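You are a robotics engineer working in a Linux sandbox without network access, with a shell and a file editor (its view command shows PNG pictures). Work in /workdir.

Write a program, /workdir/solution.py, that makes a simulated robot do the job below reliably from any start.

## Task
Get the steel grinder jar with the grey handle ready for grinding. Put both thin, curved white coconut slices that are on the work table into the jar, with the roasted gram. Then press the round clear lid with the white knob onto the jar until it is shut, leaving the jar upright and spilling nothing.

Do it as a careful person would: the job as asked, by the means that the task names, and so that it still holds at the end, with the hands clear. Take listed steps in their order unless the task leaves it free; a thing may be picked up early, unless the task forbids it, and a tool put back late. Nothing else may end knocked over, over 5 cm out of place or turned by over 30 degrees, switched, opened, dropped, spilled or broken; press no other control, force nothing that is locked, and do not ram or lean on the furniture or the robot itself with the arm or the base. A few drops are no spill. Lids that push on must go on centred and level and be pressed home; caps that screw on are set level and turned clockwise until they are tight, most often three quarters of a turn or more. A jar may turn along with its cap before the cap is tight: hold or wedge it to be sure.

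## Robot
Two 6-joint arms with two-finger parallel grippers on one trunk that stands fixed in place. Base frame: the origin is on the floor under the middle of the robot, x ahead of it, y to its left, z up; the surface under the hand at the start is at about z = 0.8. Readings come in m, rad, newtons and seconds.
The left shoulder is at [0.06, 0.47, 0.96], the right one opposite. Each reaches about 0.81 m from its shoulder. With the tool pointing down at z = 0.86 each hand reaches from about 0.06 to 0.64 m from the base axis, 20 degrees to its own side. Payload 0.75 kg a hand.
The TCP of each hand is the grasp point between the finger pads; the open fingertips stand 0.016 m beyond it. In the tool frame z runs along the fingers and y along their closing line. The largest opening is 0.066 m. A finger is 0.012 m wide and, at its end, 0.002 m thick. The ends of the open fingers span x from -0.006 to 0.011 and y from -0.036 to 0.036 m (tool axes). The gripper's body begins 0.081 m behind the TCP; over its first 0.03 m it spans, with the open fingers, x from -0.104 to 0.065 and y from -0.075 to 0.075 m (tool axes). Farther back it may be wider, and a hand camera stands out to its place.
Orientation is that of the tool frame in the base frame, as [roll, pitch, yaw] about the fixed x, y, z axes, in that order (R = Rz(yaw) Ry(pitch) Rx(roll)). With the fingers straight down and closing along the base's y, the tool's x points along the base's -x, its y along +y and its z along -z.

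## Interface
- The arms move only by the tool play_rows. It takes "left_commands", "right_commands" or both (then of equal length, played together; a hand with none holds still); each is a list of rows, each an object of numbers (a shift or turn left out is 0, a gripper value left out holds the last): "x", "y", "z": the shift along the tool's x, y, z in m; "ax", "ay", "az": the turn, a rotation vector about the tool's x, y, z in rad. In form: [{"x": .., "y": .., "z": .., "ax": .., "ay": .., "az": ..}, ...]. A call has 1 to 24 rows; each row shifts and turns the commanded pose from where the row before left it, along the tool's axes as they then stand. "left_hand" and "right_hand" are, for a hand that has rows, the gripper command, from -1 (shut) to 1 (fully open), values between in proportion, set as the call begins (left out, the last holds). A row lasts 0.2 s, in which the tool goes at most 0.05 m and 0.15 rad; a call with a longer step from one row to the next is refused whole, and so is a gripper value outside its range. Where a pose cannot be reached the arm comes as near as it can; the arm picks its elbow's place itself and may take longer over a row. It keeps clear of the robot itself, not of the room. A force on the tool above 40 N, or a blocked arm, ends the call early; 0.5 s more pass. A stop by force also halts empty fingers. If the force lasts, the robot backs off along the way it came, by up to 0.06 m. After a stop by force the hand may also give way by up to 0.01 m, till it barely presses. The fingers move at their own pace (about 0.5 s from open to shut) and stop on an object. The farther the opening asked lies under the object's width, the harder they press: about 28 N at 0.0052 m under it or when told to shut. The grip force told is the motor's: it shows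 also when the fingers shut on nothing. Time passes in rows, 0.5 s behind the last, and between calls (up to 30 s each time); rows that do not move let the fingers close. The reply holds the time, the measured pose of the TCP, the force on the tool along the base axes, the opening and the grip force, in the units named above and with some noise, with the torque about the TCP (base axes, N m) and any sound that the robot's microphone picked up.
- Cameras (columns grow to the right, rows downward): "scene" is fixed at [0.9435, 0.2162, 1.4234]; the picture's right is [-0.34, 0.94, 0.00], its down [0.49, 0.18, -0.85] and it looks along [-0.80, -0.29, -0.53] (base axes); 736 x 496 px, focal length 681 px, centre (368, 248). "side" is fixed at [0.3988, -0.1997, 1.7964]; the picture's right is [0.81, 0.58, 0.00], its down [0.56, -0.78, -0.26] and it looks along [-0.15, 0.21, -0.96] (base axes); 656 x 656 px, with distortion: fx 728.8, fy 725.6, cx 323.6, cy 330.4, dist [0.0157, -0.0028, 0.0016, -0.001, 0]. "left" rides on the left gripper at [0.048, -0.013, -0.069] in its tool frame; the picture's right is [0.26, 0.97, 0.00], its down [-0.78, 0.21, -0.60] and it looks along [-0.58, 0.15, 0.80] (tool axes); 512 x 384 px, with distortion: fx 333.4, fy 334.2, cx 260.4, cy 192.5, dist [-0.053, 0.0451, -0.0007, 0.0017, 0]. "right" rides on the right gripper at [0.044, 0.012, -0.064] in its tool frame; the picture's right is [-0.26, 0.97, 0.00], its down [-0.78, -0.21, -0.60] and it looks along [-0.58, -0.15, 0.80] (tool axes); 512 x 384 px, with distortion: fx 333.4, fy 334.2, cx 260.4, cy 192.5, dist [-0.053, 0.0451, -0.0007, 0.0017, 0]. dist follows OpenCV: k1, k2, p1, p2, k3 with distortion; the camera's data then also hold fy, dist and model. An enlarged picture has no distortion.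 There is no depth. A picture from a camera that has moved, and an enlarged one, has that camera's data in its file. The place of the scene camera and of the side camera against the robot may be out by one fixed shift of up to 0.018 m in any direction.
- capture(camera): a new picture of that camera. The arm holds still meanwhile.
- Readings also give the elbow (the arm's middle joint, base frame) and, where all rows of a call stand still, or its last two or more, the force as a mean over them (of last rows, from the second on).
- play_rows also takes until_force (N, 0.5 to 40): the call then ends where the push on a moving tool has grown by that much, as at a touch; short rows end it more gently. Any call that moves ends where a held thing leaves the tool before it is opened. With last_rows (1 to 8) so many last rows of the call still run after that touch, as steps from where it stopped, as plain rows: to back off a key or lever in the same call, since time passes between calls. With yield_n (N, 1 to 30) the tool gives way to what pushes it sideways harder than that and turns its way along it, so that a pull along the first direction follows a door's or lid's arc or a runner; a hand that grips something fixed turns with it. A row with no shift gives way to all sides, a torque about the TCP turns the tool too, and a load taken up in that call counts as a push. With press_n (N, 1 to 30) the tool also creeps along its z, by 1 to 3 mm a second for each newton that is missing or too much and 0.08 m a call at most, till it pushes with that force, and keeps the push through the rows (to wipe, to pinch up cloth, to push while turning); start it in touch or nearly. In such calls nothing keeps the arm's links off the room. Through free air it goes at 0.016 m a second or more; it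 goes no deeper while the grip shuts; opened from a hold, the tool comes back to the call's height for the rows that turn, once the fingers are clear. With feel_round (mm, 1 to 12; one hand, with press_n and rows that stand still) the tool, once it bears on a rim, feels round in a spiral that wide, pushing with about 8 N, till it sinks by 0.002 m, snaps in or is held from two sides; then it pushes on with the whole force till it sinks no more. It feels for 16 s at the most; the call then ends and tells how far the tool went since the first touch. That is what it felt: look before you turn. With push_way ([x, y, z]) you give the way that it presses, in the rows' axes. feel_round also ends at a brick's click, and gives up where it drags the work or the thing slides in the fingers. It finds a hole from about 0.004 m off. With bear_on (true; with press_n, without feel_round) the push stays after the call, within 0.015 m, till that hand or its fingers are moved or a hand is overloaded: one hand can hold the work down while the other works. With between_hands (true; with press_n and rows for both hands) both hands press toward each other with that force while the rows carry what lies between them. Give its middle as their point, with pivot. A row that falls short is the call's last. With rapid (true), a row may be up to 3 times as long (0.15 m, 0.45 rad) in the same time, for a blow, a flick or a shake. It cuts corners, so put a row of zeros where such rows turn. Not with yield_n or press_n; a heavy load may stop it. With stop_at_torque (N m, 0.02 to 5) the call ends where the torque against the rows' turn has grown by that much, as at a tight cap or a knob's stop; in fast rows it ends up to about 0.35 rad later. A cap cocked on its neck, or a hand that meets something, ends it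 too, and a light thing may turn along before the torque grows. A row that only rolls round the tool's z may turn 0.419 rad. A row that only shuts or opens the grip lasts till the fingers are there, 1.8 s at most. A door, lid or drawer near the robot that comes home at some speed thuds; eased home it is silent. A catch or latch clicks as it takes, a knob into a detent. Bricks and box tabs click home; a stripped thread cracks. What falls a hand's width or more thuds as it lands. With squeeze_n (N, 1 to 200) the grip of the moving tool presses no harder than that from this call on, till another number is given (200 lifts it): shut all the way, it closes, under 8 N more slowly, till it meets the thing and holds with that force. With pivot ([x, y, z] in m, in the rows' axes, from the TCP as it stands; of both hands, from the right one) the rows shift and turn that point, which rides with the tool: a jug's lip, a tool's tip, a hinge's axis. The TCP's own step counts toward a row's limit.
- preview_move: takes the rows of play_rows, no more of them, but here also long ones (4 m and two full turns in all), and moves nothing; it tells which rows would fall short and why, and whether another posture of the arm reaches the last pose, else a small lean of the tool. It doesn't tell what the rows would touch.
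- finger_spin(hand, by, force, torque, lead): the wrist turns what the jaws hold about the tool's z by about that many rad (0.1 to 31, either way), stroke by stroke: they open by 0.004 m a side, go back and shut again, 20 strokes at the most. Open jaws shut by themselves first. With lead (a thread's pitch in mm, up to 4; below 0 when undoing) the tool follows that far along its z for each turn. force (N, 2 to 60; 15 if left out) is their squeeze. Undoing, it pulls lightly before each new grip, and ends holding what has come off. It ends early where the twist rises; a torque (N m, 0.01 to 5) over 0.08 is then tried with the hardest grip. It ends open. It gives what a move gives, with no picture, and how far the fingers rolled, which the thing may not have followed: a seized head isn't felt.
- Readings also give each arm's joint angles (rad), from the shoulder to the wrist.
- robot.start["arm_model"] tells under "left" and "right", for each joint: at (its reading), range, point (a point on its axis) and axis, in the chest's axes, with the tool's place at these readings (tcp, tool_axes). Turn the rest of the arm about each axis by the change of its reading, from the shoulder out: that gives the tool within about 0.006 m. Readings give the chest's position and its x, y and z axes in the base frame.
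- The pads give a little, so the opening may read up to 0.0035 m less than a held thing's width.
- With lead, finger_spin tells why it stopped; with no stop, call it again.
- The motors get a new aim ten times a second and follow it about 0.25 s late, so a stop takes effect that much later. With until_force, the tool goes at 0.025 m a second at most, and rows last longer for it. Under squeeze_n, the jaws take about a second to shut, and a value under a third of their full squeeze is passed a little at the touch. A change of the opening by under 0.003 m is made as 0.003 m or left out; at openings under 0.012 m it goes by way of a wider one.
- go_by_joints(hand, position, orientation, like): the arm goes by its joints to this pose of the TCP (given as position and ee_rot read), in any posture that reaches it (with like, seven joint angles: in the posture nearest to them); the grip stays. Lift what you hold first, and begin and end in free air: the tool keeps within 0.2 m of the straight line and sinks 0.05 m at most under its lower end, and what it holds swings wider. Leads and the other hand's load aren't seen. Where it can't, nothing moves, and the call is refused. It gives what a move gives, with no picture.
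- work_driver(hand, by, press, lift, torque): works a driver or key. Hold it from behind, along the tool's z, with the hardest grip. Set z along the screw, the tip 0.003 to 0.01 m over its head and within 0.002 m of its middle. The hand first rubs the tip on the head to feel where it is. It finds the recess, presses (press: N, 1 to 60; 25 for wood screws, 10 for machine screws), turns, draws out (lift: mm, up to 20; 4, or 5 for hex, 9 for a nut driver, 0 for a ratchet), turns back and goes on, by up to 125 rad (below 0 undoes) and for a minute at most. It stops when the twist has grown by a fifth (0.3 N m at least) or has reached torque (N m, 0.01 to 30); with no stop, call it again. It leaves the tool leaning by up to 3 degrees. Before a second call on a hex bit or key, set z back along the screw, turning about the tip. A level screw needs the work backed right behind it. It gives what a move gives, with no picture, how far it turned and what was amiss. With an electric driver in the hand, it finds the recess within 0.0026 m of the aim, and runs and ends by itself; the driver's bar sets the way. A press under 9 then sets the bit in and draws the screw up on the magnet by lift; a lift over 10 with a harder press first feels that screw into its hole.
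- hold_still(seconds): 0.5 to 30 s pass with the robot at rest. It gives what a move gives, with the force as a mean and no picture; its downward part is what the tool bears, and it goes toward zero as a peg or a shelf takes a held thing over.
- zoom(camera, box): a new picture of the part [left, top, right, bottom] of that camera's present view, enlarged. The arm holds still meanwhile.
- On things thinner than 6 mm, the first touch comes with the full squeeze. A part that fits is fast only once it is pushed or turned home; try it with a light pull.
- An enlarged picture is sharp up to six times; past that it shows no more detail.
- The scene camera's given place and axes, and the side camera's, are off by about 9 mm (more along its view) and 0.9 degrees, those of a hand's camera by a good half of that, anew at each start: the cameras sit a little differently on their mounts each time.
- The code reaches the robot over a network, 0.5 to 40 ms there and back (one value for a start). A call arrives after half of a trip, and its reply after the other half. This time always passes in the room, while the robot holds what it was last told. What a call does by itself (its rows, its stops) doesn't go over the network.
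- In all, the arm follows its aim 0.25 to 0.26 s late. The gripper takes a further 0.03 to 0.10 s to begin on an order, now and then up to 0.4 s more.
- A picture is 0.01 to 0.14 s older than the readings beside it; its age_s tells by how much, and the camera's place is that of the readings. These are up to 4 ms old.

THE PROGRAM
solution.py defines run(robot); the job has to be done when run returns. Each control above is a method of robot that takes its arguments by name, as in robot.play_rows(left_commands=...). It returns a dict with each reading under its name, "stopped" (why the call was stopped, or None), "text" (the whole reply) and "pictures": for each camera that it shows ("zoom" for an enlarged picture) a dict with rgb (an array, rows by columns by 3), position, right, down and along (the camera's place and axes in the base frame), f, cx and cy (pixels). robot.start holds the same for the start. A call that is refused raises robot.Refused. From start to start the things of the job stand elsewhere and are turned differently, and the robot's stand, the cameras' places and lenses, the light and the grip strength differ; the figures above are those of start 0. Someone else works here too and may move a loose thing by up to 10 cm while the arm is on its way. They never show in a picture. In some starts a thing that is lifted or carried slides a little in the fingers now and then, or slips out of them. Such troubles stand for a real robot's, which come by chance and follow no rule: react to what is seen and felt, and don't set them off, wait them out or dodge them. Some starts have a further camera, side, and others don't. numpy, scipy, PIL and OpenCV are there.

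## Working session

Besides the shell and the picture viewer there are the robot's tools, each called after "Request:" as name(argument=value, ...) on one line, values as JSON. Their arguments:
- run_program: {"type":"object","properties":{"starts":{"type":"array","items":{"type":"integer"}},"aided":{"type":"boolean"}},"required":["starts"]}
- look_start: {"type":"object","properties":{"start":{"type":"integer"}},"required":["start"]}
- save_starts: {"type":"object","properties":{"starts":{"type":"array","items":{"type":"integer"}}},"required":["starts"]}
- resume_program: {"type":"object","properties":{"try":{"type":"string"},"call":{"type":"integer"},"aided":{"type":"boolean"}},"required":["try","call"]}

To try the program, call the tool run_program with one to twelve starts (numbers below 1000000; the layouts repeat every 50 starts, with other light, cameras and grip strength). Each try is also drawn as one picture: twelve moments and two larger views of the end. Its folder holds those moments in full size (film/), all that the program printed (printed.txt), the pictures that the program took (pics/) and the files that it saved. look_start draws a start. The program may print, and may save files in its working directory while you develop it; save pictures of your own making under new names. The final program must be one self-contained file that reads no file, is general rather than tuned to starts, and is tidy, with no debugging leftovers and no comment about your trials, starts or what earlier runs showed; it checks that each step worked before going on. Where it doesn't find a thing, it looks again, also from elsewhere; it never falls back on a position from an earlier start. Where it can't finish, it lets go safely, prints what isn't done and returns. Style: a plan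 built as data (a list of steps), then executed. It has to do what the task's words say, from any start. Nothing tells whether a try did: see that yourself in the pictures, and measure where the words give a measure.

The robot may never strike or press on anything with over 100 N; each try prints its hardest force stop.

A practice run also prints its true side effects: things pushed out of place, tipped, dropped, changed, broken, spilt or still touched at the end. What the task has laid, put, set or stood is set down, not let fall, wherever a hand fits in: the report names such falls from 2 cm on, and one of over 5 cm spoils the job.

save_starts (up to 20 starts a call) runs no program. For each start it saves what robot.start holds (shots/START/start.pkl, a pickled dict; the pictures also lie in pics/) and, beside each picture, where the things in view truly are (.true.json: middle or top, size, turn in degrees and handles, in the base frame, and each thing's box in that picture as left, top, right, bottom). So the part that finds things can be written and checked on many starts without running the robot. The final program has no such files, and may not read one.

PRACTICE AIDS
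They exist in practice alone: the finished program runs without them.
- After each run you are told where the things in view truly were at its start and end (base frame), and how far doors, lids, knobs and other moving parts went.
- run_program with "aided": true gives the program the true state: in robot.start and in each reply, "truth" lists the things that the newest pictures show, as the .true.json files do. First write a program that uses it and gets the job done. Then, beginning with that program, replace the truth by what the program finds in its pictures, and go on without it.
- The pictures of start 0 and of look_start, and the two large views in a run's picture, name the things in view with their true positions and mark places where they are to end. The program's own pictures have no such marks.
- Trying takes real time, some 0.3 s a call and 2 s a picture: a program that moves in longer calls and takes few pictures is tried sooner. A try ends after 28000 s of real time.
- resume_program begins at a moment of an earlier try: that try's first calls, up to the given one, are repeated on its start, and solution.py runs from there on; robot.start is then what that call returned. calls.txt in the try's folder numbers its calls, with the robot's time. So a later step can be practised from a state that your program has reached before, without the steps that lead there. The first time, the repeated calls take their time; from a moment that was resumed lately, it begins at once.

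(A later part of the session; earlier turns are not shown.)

View /workdir/dev/a.png

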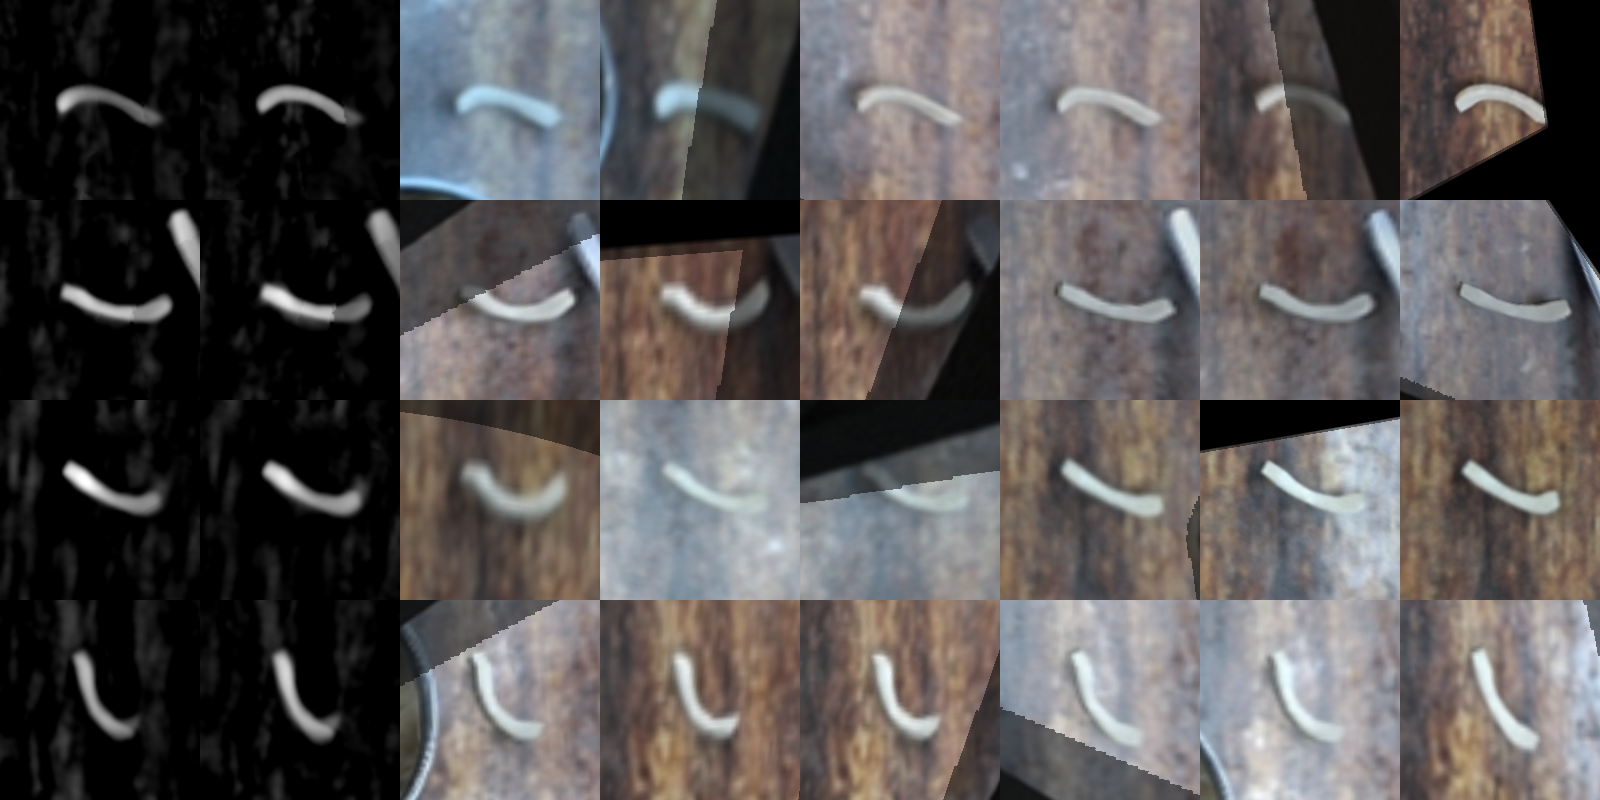

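```bash
cd /workdir; ls; ls dev dev/src; cat dev/src/5_detect.py; cat dev/tg.py; cat dev/tg3.py
```

```text
dev
pics
runs
shots
solution.py
start0
dev:
a.png
an77.py
an78.py
b.png
ba.py
ba_004_start0.pkl
ba_004_start4.pkl
base.py
build.sh
corpus
cross.py
dbg.py
dbg_v4.py
e11.py
e12.py
e13.py
e14.py
e15.py
e16.py
e17.py
e18.py
e19.py
e2.py
e20.py
e21.py
e22.py
e23.py
e24.py
e25.py
e26.py
e27.py
e28.py
e29.py
e3.py
e30.py
e31.py
e4.py
e5.py
e6.py
e7.py
e8.py
e9.py
ends.py
final_v62.py
final_v70.py
final_v71.py
final_v72.py
fitm.py
jars.pkl
kin.py
lg.sh
lids.py
lost.py
m_scene0.png
m_scene1.png
m_side.png
maps
mkc.py
mkjar.py
mkpale.py
mont.py
off.py
off2.py
off3.py
off4.py
off5.py
pales.pkl
poses.py
poses2.py
r15.py
r17.py
r22.py
rp.py
sm.sh
speck.py
src
src_v1
src_v2
src_v3
src_v4
src_v5
src_v6
src_v61
src_v62
src_v70
src_v71
src_v72
sub.py
surv.py
survey_part.py
sv.py
t1.py
t2.py
t3.py
t4.py
t5.py
t6.py
t7.py
tdet.py
tg.py
tg2.py
tg3.py
vl.py
x1.json
x1.py
x2.py
x3.py

dev/src:
1_head.py
2_view.py
3_arm.py
4_calib.py
5_detect.py
6_plan.py
7_job.py
# ---------------------------------------------------------------------------- finding things

def whiteness(rgb):
    return np.log(rgb[..., 1] + rgb[..., 2] + 20)


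def blueness(rgb):
    return np.log((rgb[..., 2] + 12) / (rgb[..., 0] + 12))


@dataclass(frozen=True)
class Band:
    """A level ring on a round thing that stands out from what lies on both sides of it."""
    radius: float
    height: float       # over the thing's foot
    width: float
    shade: object       # what it has more of than its surroundings
    contrast: float     # the least that counts


JAR_RIM = Band(0.0565, 0.1022, 0.004, blueness, 0.08)
LID_RING = Band(0.0541, 0.0087, 0.0096, whiteness, 0.12)


def search_band(views, band, grid, foot=TABLE):
    """The best place on the grid for a band's middle, and the share of its edges that show there."""
    pad = int((band.radius + band.width) / grid.step) + 2
    wide = Grid(tuple(np.add(grid.box, np.array([-1, -1, 1, 1]) * pad * grid.step)), grid.step)
    votes = np.zeros((3,) + wide.size[::-1], np.float32)
    for view in views:
        rgb, seen = view.from_above(wide, foot + band.height)
        shade = cv2.GaussianBlur(band.shade(rgb), (0, 0), 0.7)
        slope = np.array(np.gradient(shade)[::-1])
        votes[:2] += seen * slope / (np.hypot(*slope) + band.contrast / 5)
        votes[2] += seen
    offsets = np.stack(np.meshgrid(*[np.arange(-pad, pad + 1) * grid.step] * 2))
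    radii = np.hypot(*offsets) + 1e-9
    inner, outer = (np.exp(-((radii - band.radius - side * band.width / 2) / grid.step) ** 2) for side in (-1, 1))
    total = (inner + outer).sum()
    agree = sum(cv2.filter2D(votes[axis], -1, (inner - outer) * offsets[axis] / radii / total) for axis in (0, 1))
    shown = cv2.filter2D(votes[2], -1, (inner + outer) / total)
    score = (agree / np.maximum(shown + 0.1, min(0.5 * len(views), 1.5)))[pad:-pad, pad:-pad]
    best = np.unravel_index(score.argmax(), score.shape)
    return grid.xy(best[::-1]), float(score[best])


def trace_band(view, band, pose, span):
    """The rays to the middle line of a band, looked for within `span` of where `pose` puts it."""
    step = 0.0002
    half = round(band.width / 2 / step)
    flank = min(half, 10)
    reach = round(span / step) + half + flank
    outward = direction(np.linspace(0, 2 * np.pi, 180, endpoint=False))
    radii = band.radius + step * np.arange(-reach, reach + 1)
    pixels = view.pixels(place(pose, outward[:, None] * radii[:, None] + UP * band.height)).astype(np.float32)
    shade = band.shade(cv2.remap(cv2.GaussianBlur(view.rgb, (0, 0), 0.7), pixels, None, cv2.INTER_LINEAR))
    clear = cv2.remap(view.clear, pixels, None, cv2.INTER_NEAREST).all(1)
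    shade = ndimage.uniform_filter1d(shade, 3, 0, mode="wrap")
    rise = ndimage.correlate1d(shade, np.r_[-np.ones(flank), 0, np.ones(flank)] / flank, 1)
    up, down = rise[:, flank:-flank - 2 * half], -rise[:, flank + 2 * half:-flank]
    best = np.sqrt(np.maximum(up, 0) * np.maximum(down, 0)).argmax(1)
    rows = np.arange(len(best))
    good = clear & (np.minimum(up, down)[rows, best] > band.contrast) & (best > 0) & (best < up.shape[1] - 1)
    return view.rays(pixels[rows, best + half + flank][good]) @ view.pose[:3, :3].T


def off_circle(eye, rays, pose, radius, height):
    """How far outside a circle of a thing the rays pass."""
    eye, rays = place(np.linalg.inv(pose), eye), rays @ pose[:3, :3]
    return np.linalg.norm(eye[:2] + rays[:, :2] * (height - eye[2]) / rays[:, 2:], axis=1) - radius


def fit_band(views, band, pose, free=2, spans=(0.005, 0.002)):
    """The pose of a band's thing, refined from `pose`; None if it isn't there.

    Of x, y, z and the two tilts, the first `free` may change.
    """
    scale = np.array([0.001, 0.001, 0.001, 0.02, 0.02])[:free]
    for span in spans:
        traces = [(view.pose[:3, 3], trace_band(view, band, pose, span)) for view in views]
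        if sum(len(rays) for _, rays in traces) < 45:
            return None

        def moved(change):
            return nudge(np.r_[change, np.zeros(6 - free)], pose[:3, 3]) @ pose

        def misses(change):
            return np.concatenate([off_circle(eye, rays, moved(change), band.radius, band.height)
                                   for eye, rays in traces] + [0.00002 * change / scale])

        fit = least_squares(misses, np.zeros(free), loss="cauchy", f_scale=0.0004, x_scale=scale)
        pose = moved(fit.x)
    return pose if (np.abs(fit.fun[:-free]) < 0.0008).sum() >= 45 else None


def find_standing(views, band, grid, foot=TABLE, free=2):
    centre, score = search_band(views, band, grid, foot)
    return fit_band(views, band, frame(position=[*centre, foot]), free) if score > 0.2 else None


def cylinder(*sections):
    """Corner points round the z axis, from (radius, height) pairs."""
    outward = direction(np.linspace(0, 2 * np.pi, 24, endpoint=False))
    return np.vstack([outward * radius + UP * height for radius, height in sections])


def box(xs, ys, zs):
    return np.array([(x, y, z) for x in xs for y in ys for z in zs])


GRAM = TABLE + 0.054        # the top of the gram in the jar
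SPINDLE = TABLE + 0.063     # the top of the spindle in its middle
JAR_TOP = 0.104             # over the jar's foot
SEAT = 0.0995               # of the lid's foot over the jar's, before it is pressed home
JAR_BODY = cylinder((0.066, 0.0), (0.066, 0.014), (0.059, JAR_TOP))
JAR_HANDLE = np.vstack([box((0.05, reach), (-0.014, 0.014), [z]) for reach, z in ((0.106, 0.0), (0.122, 0.113))])
LID_BODY = cylinder((0.06, 0.0), (0.06, 0.01), (0.016, 0.047))


def find_jar(views, grid):
    """The pose of the jar's foot, with x toward its handle, or None."""
    jar = find_standing(views, JAR_RIM, grid)
    if jar is None:
        return None
    angles = np.radians(np.arange(0, 360, 2))
    top = direction(angles)[:, None] * np.linspace(0.066, 0.1, 12)[:, None] + jar[:3, 3] + UP * 0.111
    pale, count = np.zeros(len(angles)), np.zeros(len(angles))
    for view in views:
        pixels = view.pixels(top).astype(np.float32)
        clear = cv2.remap(view.clear, pixels, None, cv2.INTER_NEAREST)
        rgb = cv2.remap(view.rgb, pixels, None, cv2.INTER_LINEAR)
        table = view.rgb[view.clear > 0]
        grey = np.minimum(blueness(rgb) - np.median(blueness(table)), whiteness(rgb) - np.median(whiteness(table)))
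        pale += (np.clip(grey, -0.1, 0.2) * clear).mean(1)
        count += clear.mean(1)
    pale = ndimage.gaussian_filter1d(pale / (count + 0.2), 2, mode="wrap")
    return frame(turn(UP * angles[pale.argmax()]), jar[:3, 3])


def paleness(views, grid, hidden):
    """How much paler than its surroundings each place of the table is, where two views or more show it.

    Views with glare on a place count less.
    """
    total, weights, count = np.zeros((3,) + grid.size[::-1])
    for view in views:
        clear = view.clear
        for body in hidden:
            clear = clear & view.without(body, 0.006)
        rgb, seen = view.from_above(grid, TABLE + 0.004, clear)
        if seen.any():
            shade = cv2.GaussianBlur(whiteness(rgb), (0, 0), 0.0008 / grid.step)
            shade = np.where(seen, shade, masked_blur(shade, seen, 0.008 / grid.step))
            coarse = cv2.resize(shade, None, fx=grid.step / 0.003, fy=grid.step / 0.003, interpolation=cv2.INTER_AREA)
            around = cv2.resize(ndimage.median_filter(coarse, 13), grid.size)
            weight = seen * np.exp(-3 * (around - np.median(around[seen])).clip(-0.5, 1.5))
            total, weights, count = total + weight * (shade - around), weights + weight, count + seen
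    return (count > 1) * total / np.maximum(weights, 1e-6)


@dataclass
class Slice:
    """A coconut slice on the table, as an arc."""
    centre: np.ndarray
    radius: float
    facing: float       # the angle from the arc's centre to its middle
    length: float
    width: float
    merit: float

    @classmethod
    def through(cls, spots, merit):
        """The arc that fits these spots best."""
        mean = spots.mean(0)
        along, across = np.linalg.svd(spots - mean, full_matrices=False)[2]
        bend = np.polyfit((spots - mean) @ along, (spots - mean) @ across, 2)[0]

        def misses(centre):
            radii = np.linalg.norm(spots - centre, axis=1)
            return radii - radii.mean()

        centre = least_squares(misses, mean + 0.03 * np.sign(bend) * across, x_scale=0.01, max_nfev=30).x
        arms = (spots - centre) @ [1, 1j]
        facing, radius = np.angle(arms.mean()), np.abs(arms).mean()
        angles = np.angle(arms * np.exp(-1j * facing))
        length, width = np.sqrt(12) * radius * angles.std(), np.sqrt(12) * np.abs(arms).std()
        return cls(centre, radius, facing, length, width, merit)

    def at(self, way):
        """The point so far along the arc from its middle."""
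        return np.r_[self.centre, TABLE] + self.radius * direction(self.facing + way / self.radius)

    @property
    def shaped(self):
        return 0.012 < self.radius < 0.1 and 0.036 < self.length < 0.064 and 0.004 < self.width < 0.012

    @property
    def tight(self):
        return self.radius < 0.027

    @property
    def middle(self):
        return self.at(0.0)

    @property
    def line(self):
        return np.array([self.at(way) for way in np.linspace(-0.5, 0.5, 13) * self.length])

    @property
    def outline(self):
        """Points along both of its edges."""
        outward = (self.line - np.r_[self.centre, TABLE]) / self.radius
        return np.vstack([self.line + side * 0.004 * outward for side in (-1, 1)])


def blobs(mask, grid, least, most):
    """The connected parts of a mask whose area lies between these limits."""
    count, labels, stats, _ = cv2.connectedComponentsWithStats(
        cv2.morphologyEx(mask.astype(np.uint8), cv2.MORPH_OPEN, np.ones((3, 3))))
    return [np.nonzero(labels == label) for label in range(1, count)
            if least < stats[label, cv2.CC_STAT_AREA] * grid.step ** 2 < most]


def two_arcs(spots, merit):
    """The two arcs that best fit the spots of two slices which touch or cross."""
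    bearings = np.angle((spots - spots.mean(0)) @ [1, 1j])
    least, best = np.inf, []
    for angle, fold in product(np.linspace(0, np.pi, 6, endpoint=False), (1, 2)):
        first = np.sin(fold * bearings + angle) > 0
        for _ in range(6):
            if not 0.2 < first.mean() < 0.8:
                break
            arcs = [Slice.through(spots[part], merit) for part in (first, ~first)]
            distances = np.array([cKDTree(arc.line[:, :2]).query(spots)[0] for arc in arcs])
            first = distances[0] < distances[1]
            if all(arc.shaped for arc in arcs) and (miss := np.mean(distances.min(0) ** 2)) < least:
                least, best = miss, arcs
    return best


def merit_of(pale, blob, level, step):
    """How clearly a blob that is paler than `level` stands out, ends sharply and has calm surroundings."""
    own = np.zeros(pale.shape, bool)
    own[blob] = True
    distance, to_others = (cv2.distanceTransform((~mask).astype(np.uint8), cv2.DIST_L2, 3) * step
                           for mask in (own, (pale > level) & ~ndimage.binary_dilation(own)))
    unrest = np.median(np.abs(pale[(distance > 0.005) & (distance < 0.018)]))
    runs_on = np.percentile(np.where(to_others > 0.002, pale, 0)[(distance > 0.003) & (distance < 0.005)], 97)
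    return float(np.median(pale[blob]) - 3 * unrest - runs_on / 2)


def find_slices(pale, grid, both):
    """The pale, thin, curved things in a map of paleness, the likeliest first.

    If `both` slices are looked for and none lies by itself, a blob may be the two together.
    """
    found, heaps = [], []
    for level in (0.35, 0.25, 0.5):
        for blob in blobs(pale > level, grid, 200e-6, 1100e-6):
            spots, merit = grid.xy(np.transpose(blob[::-1])), merit_of(pale, blob, level, grid.step)
            arc, area = Slice.through(spots, merit), len(spots) * grid.step ** 2
            if merit > 0.17 and all(apart(arc.middle, old.middle) > 0.008 for old in found):
                if arc.shaped and area > 0.75 * arc.length * arc.width:
                    found.append(arc)
                elif area > 480e-6:
                    heaps.append((spots, merit))
    if both and heaps and not found:
        found = two_arcs(*max(heaps, key=lambda heap: heap[1]))
    return sorted(found, key=lambda arc: -arc.merit)


def shows_slice(view, arc):
    """Whether a picture from close by still shows something pale where a slice was."""
    pixels = view.pixels(arc.line[2:-2] + UP * 0.004).astype(np.float32)
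    clear = cv2.remap(view.clear, pixels[None], None, cv2.INTER_NEAREST)[0] > 0
    shade = whiteness(cv2.remap(view.rgb, pixels[None], None, cv2.INTER_LINEAR))[0]
    table = np.percentile(whiteness(view.rgb[view.clear > 0]), 30)
    return not clear.any() or np.percentile(shade[clear], 25) > table + 0.25


def slices_in_jar(view, jar):
    """How many slices lie on the gram; neither their flesh nor their skin is as yellow as that."""
    grid = Grid.around(jar[:2, 3], 0.056, 0.0005)
    rgb, seen = view.from_above(grid, GRAM + 0.004)
    offsets = grid.points() - jar[:2, 3]
    radii = np.linalg.norm(offsets, axis=-1)
    seen &= (radii < 0.048) & (radii > 0.009)
    shade = cv2.GaussianBlur(np.log((rgb[..., 2] + 12) / (rgb[..., 1] + 12)), (0, 0), 1.5)
    slope = least_squares(lambda plane: (shade - offsets @ plane[:2] - plane[2])[seen][::7], np.zeros(3),
                          loss="soft_l1", f_scale=0.05).x
    shade = np.where(seen, shade - offsets @ slope[:2] - slope[2], 0).astype(np.float32)
    bars = np.zeros_like(shade)
    for angle in np.linspace(0, np.pi, 16, endpoint=False):
        end = np.round(14 * direction(angle)[:2]).astype(int)
        bar = cv2.line(np.zeros((33, 33), np.uint8), (16 - end).tolist(), (16 + end).tolist(), 1, 3)
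        bars = np.maximum(bars, cv2.morphologyEx(shade, cv2.MORPH_OPEN, bar))
    return sum(1 + (len(part[0]) * grid.step ** 2 > 560e-6) for part in blobs(bars > 0.075, grid, 60e-6, 1.0))
exec(open('dev/vl.py').read())
from multiprocessing import Pool
import os
G=Grid(WORK_AREA,0.001)
def layers(views,grid,hidden):
    for view in views:
        clear=view.clear
        for body in hidden: clear=clear&view.without(body,0.006)
        rgb,seen=view.from_above(grid,TABLE+0.004,clear)
        if seen.any():
            out=[]
            for f in (whiteness,blueness):
                shade=cv2.GaussianBlur(f(rgb),(0,0),0.0008/grid.step)
                shade=np.where(seen,shade,masked_blur(shade,seen,0.008/grid.step))
                coarse=cv2.resize(shade,None,fx=grid.step/0.003,fy=grid.step/0.003,interpolation=cv2.INTER_AREA)
                out+=[shade,cv2.resize(ndimage.median_filter(coarse,13),grid.size)]
            yield (seen,*out)
rel=lambda a,seen:(a-np.median(a[seen])).clip(-.5,1.5)
VAR={'old':lambda s,w,b:np.exp(-3*rel(w,s)),
     'b4':lambda s,w,b:np.exp(-4*b.clip(-.8,.2)),'b7':lambda s,w,b:np.exp(-7*b.clip(-.8,.2)),'b10':lambda s,w,b:np.exp(-10*b.clip(-.8,.2)),
     'b7c':lambda s,w,b:np.exp(-7*b.clip(-.4,.2)),
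     'b4w2':lambda s,w,b:np.exp(-4*b.clip(-.8,.2)-2*rel(w,s)),'b6w3':lambda s,w,b:np.exp(-6*b.clip(-.8,.2)-3*rel(w,s))}
src2=src[src.index('def find_slices'):src.index('def shows_slice')].replace('0.17','0.0'); exec(src2)
def work(f):
    D=pickle.load(open(f,'rb')); views=[mk(d) for d in D['views']]
    L=list(layers(views,G,(place(D['jar'],JAR_BODY),place(D['jar'],JAR_HANDLE),place(D['lid'],LID_BODY)))); count=sum(l[0].astype(int) for l in L); out={}
    for name,fn in VAR.items():
        W=[s*fn(s,w,b) for s,_,w,_,b in L]
        pale=(count>1)*sum(k*(l[1]-l[2]) for k,l in zip(W,L))/np.maximum(sum(W),1e-6)
        F=find_slices(pale,G,False)
        tp=[max([(a.merit,a.radius,a.length,a.width,*a.middle[:2]) for a in F if apart(a.middle,c)<.02],default=(-1,0,0,0,*c[:2])) for c in D['truth']]
        fp=[(a.merit,*a.middle[:2]) for a in F if all(apart(a.middle,c)>=.024 for c in D['truth'])]
        out[name]=tp,fp
    return os.path.basename(f)[:-4].replace('_start','_'),out
if __name__=='__main__':
    cv2.setNumThreads(1)
    with Pool(2) as p: R=p.map(work,sorted(glob.glob('dev/corpus/*.pkl')),4)
    pickle.dump(R,open('/tmp/tg.pkl','wb'))
    for name in VAR:
        tp=np.array([t[0] for _,o in R for t in o[name][0]]); fp=np.sort([t[0] for _,o in R for t in o[name][1]])[::-1]
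        print(name,'n',len(tp),'none',(tp<0).sum(),'low',np.sort(tp[tp>=0])[:10].round(2),'p5/25/50',np.percentile(tp,[5,25,50]).round(2),'| FP',len(fp),fp[:8].round(2))
exec(open('dev/vl.py').read())
from multiprocessing import Pool
G=Grid(WORK_AREA,0.001)
exec(src[src.index('def find_slices'):src.index('def shows_slice')].replace('0.17','0.0'))
_m=merit_of; FE={}
def merit_of(pale,blob,level,step):
    r0,c0=max(blob[0].min()-25,0),max(blob[1].min()-25,0); win=np.s_[r0:blob[0].max()+26,c0:blob[1].max()+26]
    blob=(blob[0]-r0,blob[1]-c0); pale=pale[win]; m=_m(pale,blob,level,step)
    own=np.zeros(pale.shape,bool); own[blob]=True; d=cv2.distanceTransform((~own).astype('u1'),cv2.DIST_L2,3)*step
    b=CUR['blue'][win]; ring=(d>.004)&(d<.012)&CUR['ok'][win]; med=np.median(pale[blob])
    lab=cv2.connectedComponents((pale>.4*med).astype('u1'))[1]; reach=d[lab==np.bincount(lab[blob]).argmax()].max()
    FE[m]=[med,np.median(b[blob])-np.percentile(b[ring],75) if ring.any() else 0,reach*1e3,(~CUR['ok'][win][d<.008]).mean()]
    return m
CUR={}
VAR={'old':('old',1,0),'b7':('b7',1,0),'b7+.5':('b7',.85,.43),'b7+1':('b7',.72,.72),'old+1':('old',.72,.72)}
def work(f):
    D=pickle.load(open(f,'rb')); out={}
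    for name,(k,a,b) in VAR.items():
        w,bl,ab=(x.astype('f8') for x in D[k]); CUR.update(blue=ab,ok=D['count']>1); F=find_slices(a*w+b*bl,G,False)
        row=lambda a:(a.merit,a.radius*1e3,a.length*1e3,a.width*1e3,*a.middle[:2],*FE[a.merit])
        out[name]=[max([row(a) for a in F if apart(a.middle,c)<.02],default=(-1,0,0,0,*c[:2],0,0,0,0)) for c in D['truth']],[row(a) for a in F if all(apart(a.middle,c)>=.024 for c in D['truth'])]
    return D['name'],out
if __name__=='__main__':
    cv2.setNumThreads(1); np.set_printoptions(precision=2)
    with Pool(2) as p: R=p.map(work,sorted(glob.glob('dev/maps/*.pkl')),4)
    pickle.dump(R,open('/tmp/tg.pkl','wb'))
    for name in VAR:
        T=np.array([t for _,o in R for t in o[name][0]]); tp=T[:,0]; fp=np.sort([t[0] for _,o in R for t in o[name][1]])[::-1]
        print(name,'n',len(tp),'none',[r for r,o in R for t in o[name][0] if t[0]<0],'low',np.sort(tp[tp>=0])[:10],'p5/25/50',np.percentile(tp,[5,25,50]),'| FP',len(fp),fp[:12])
        print(np.percentile(T[tp>0][:,[1,2,3,6,7,8,9]],[0,1,50,99,100],axis=0).T.round(2).tolist())
```

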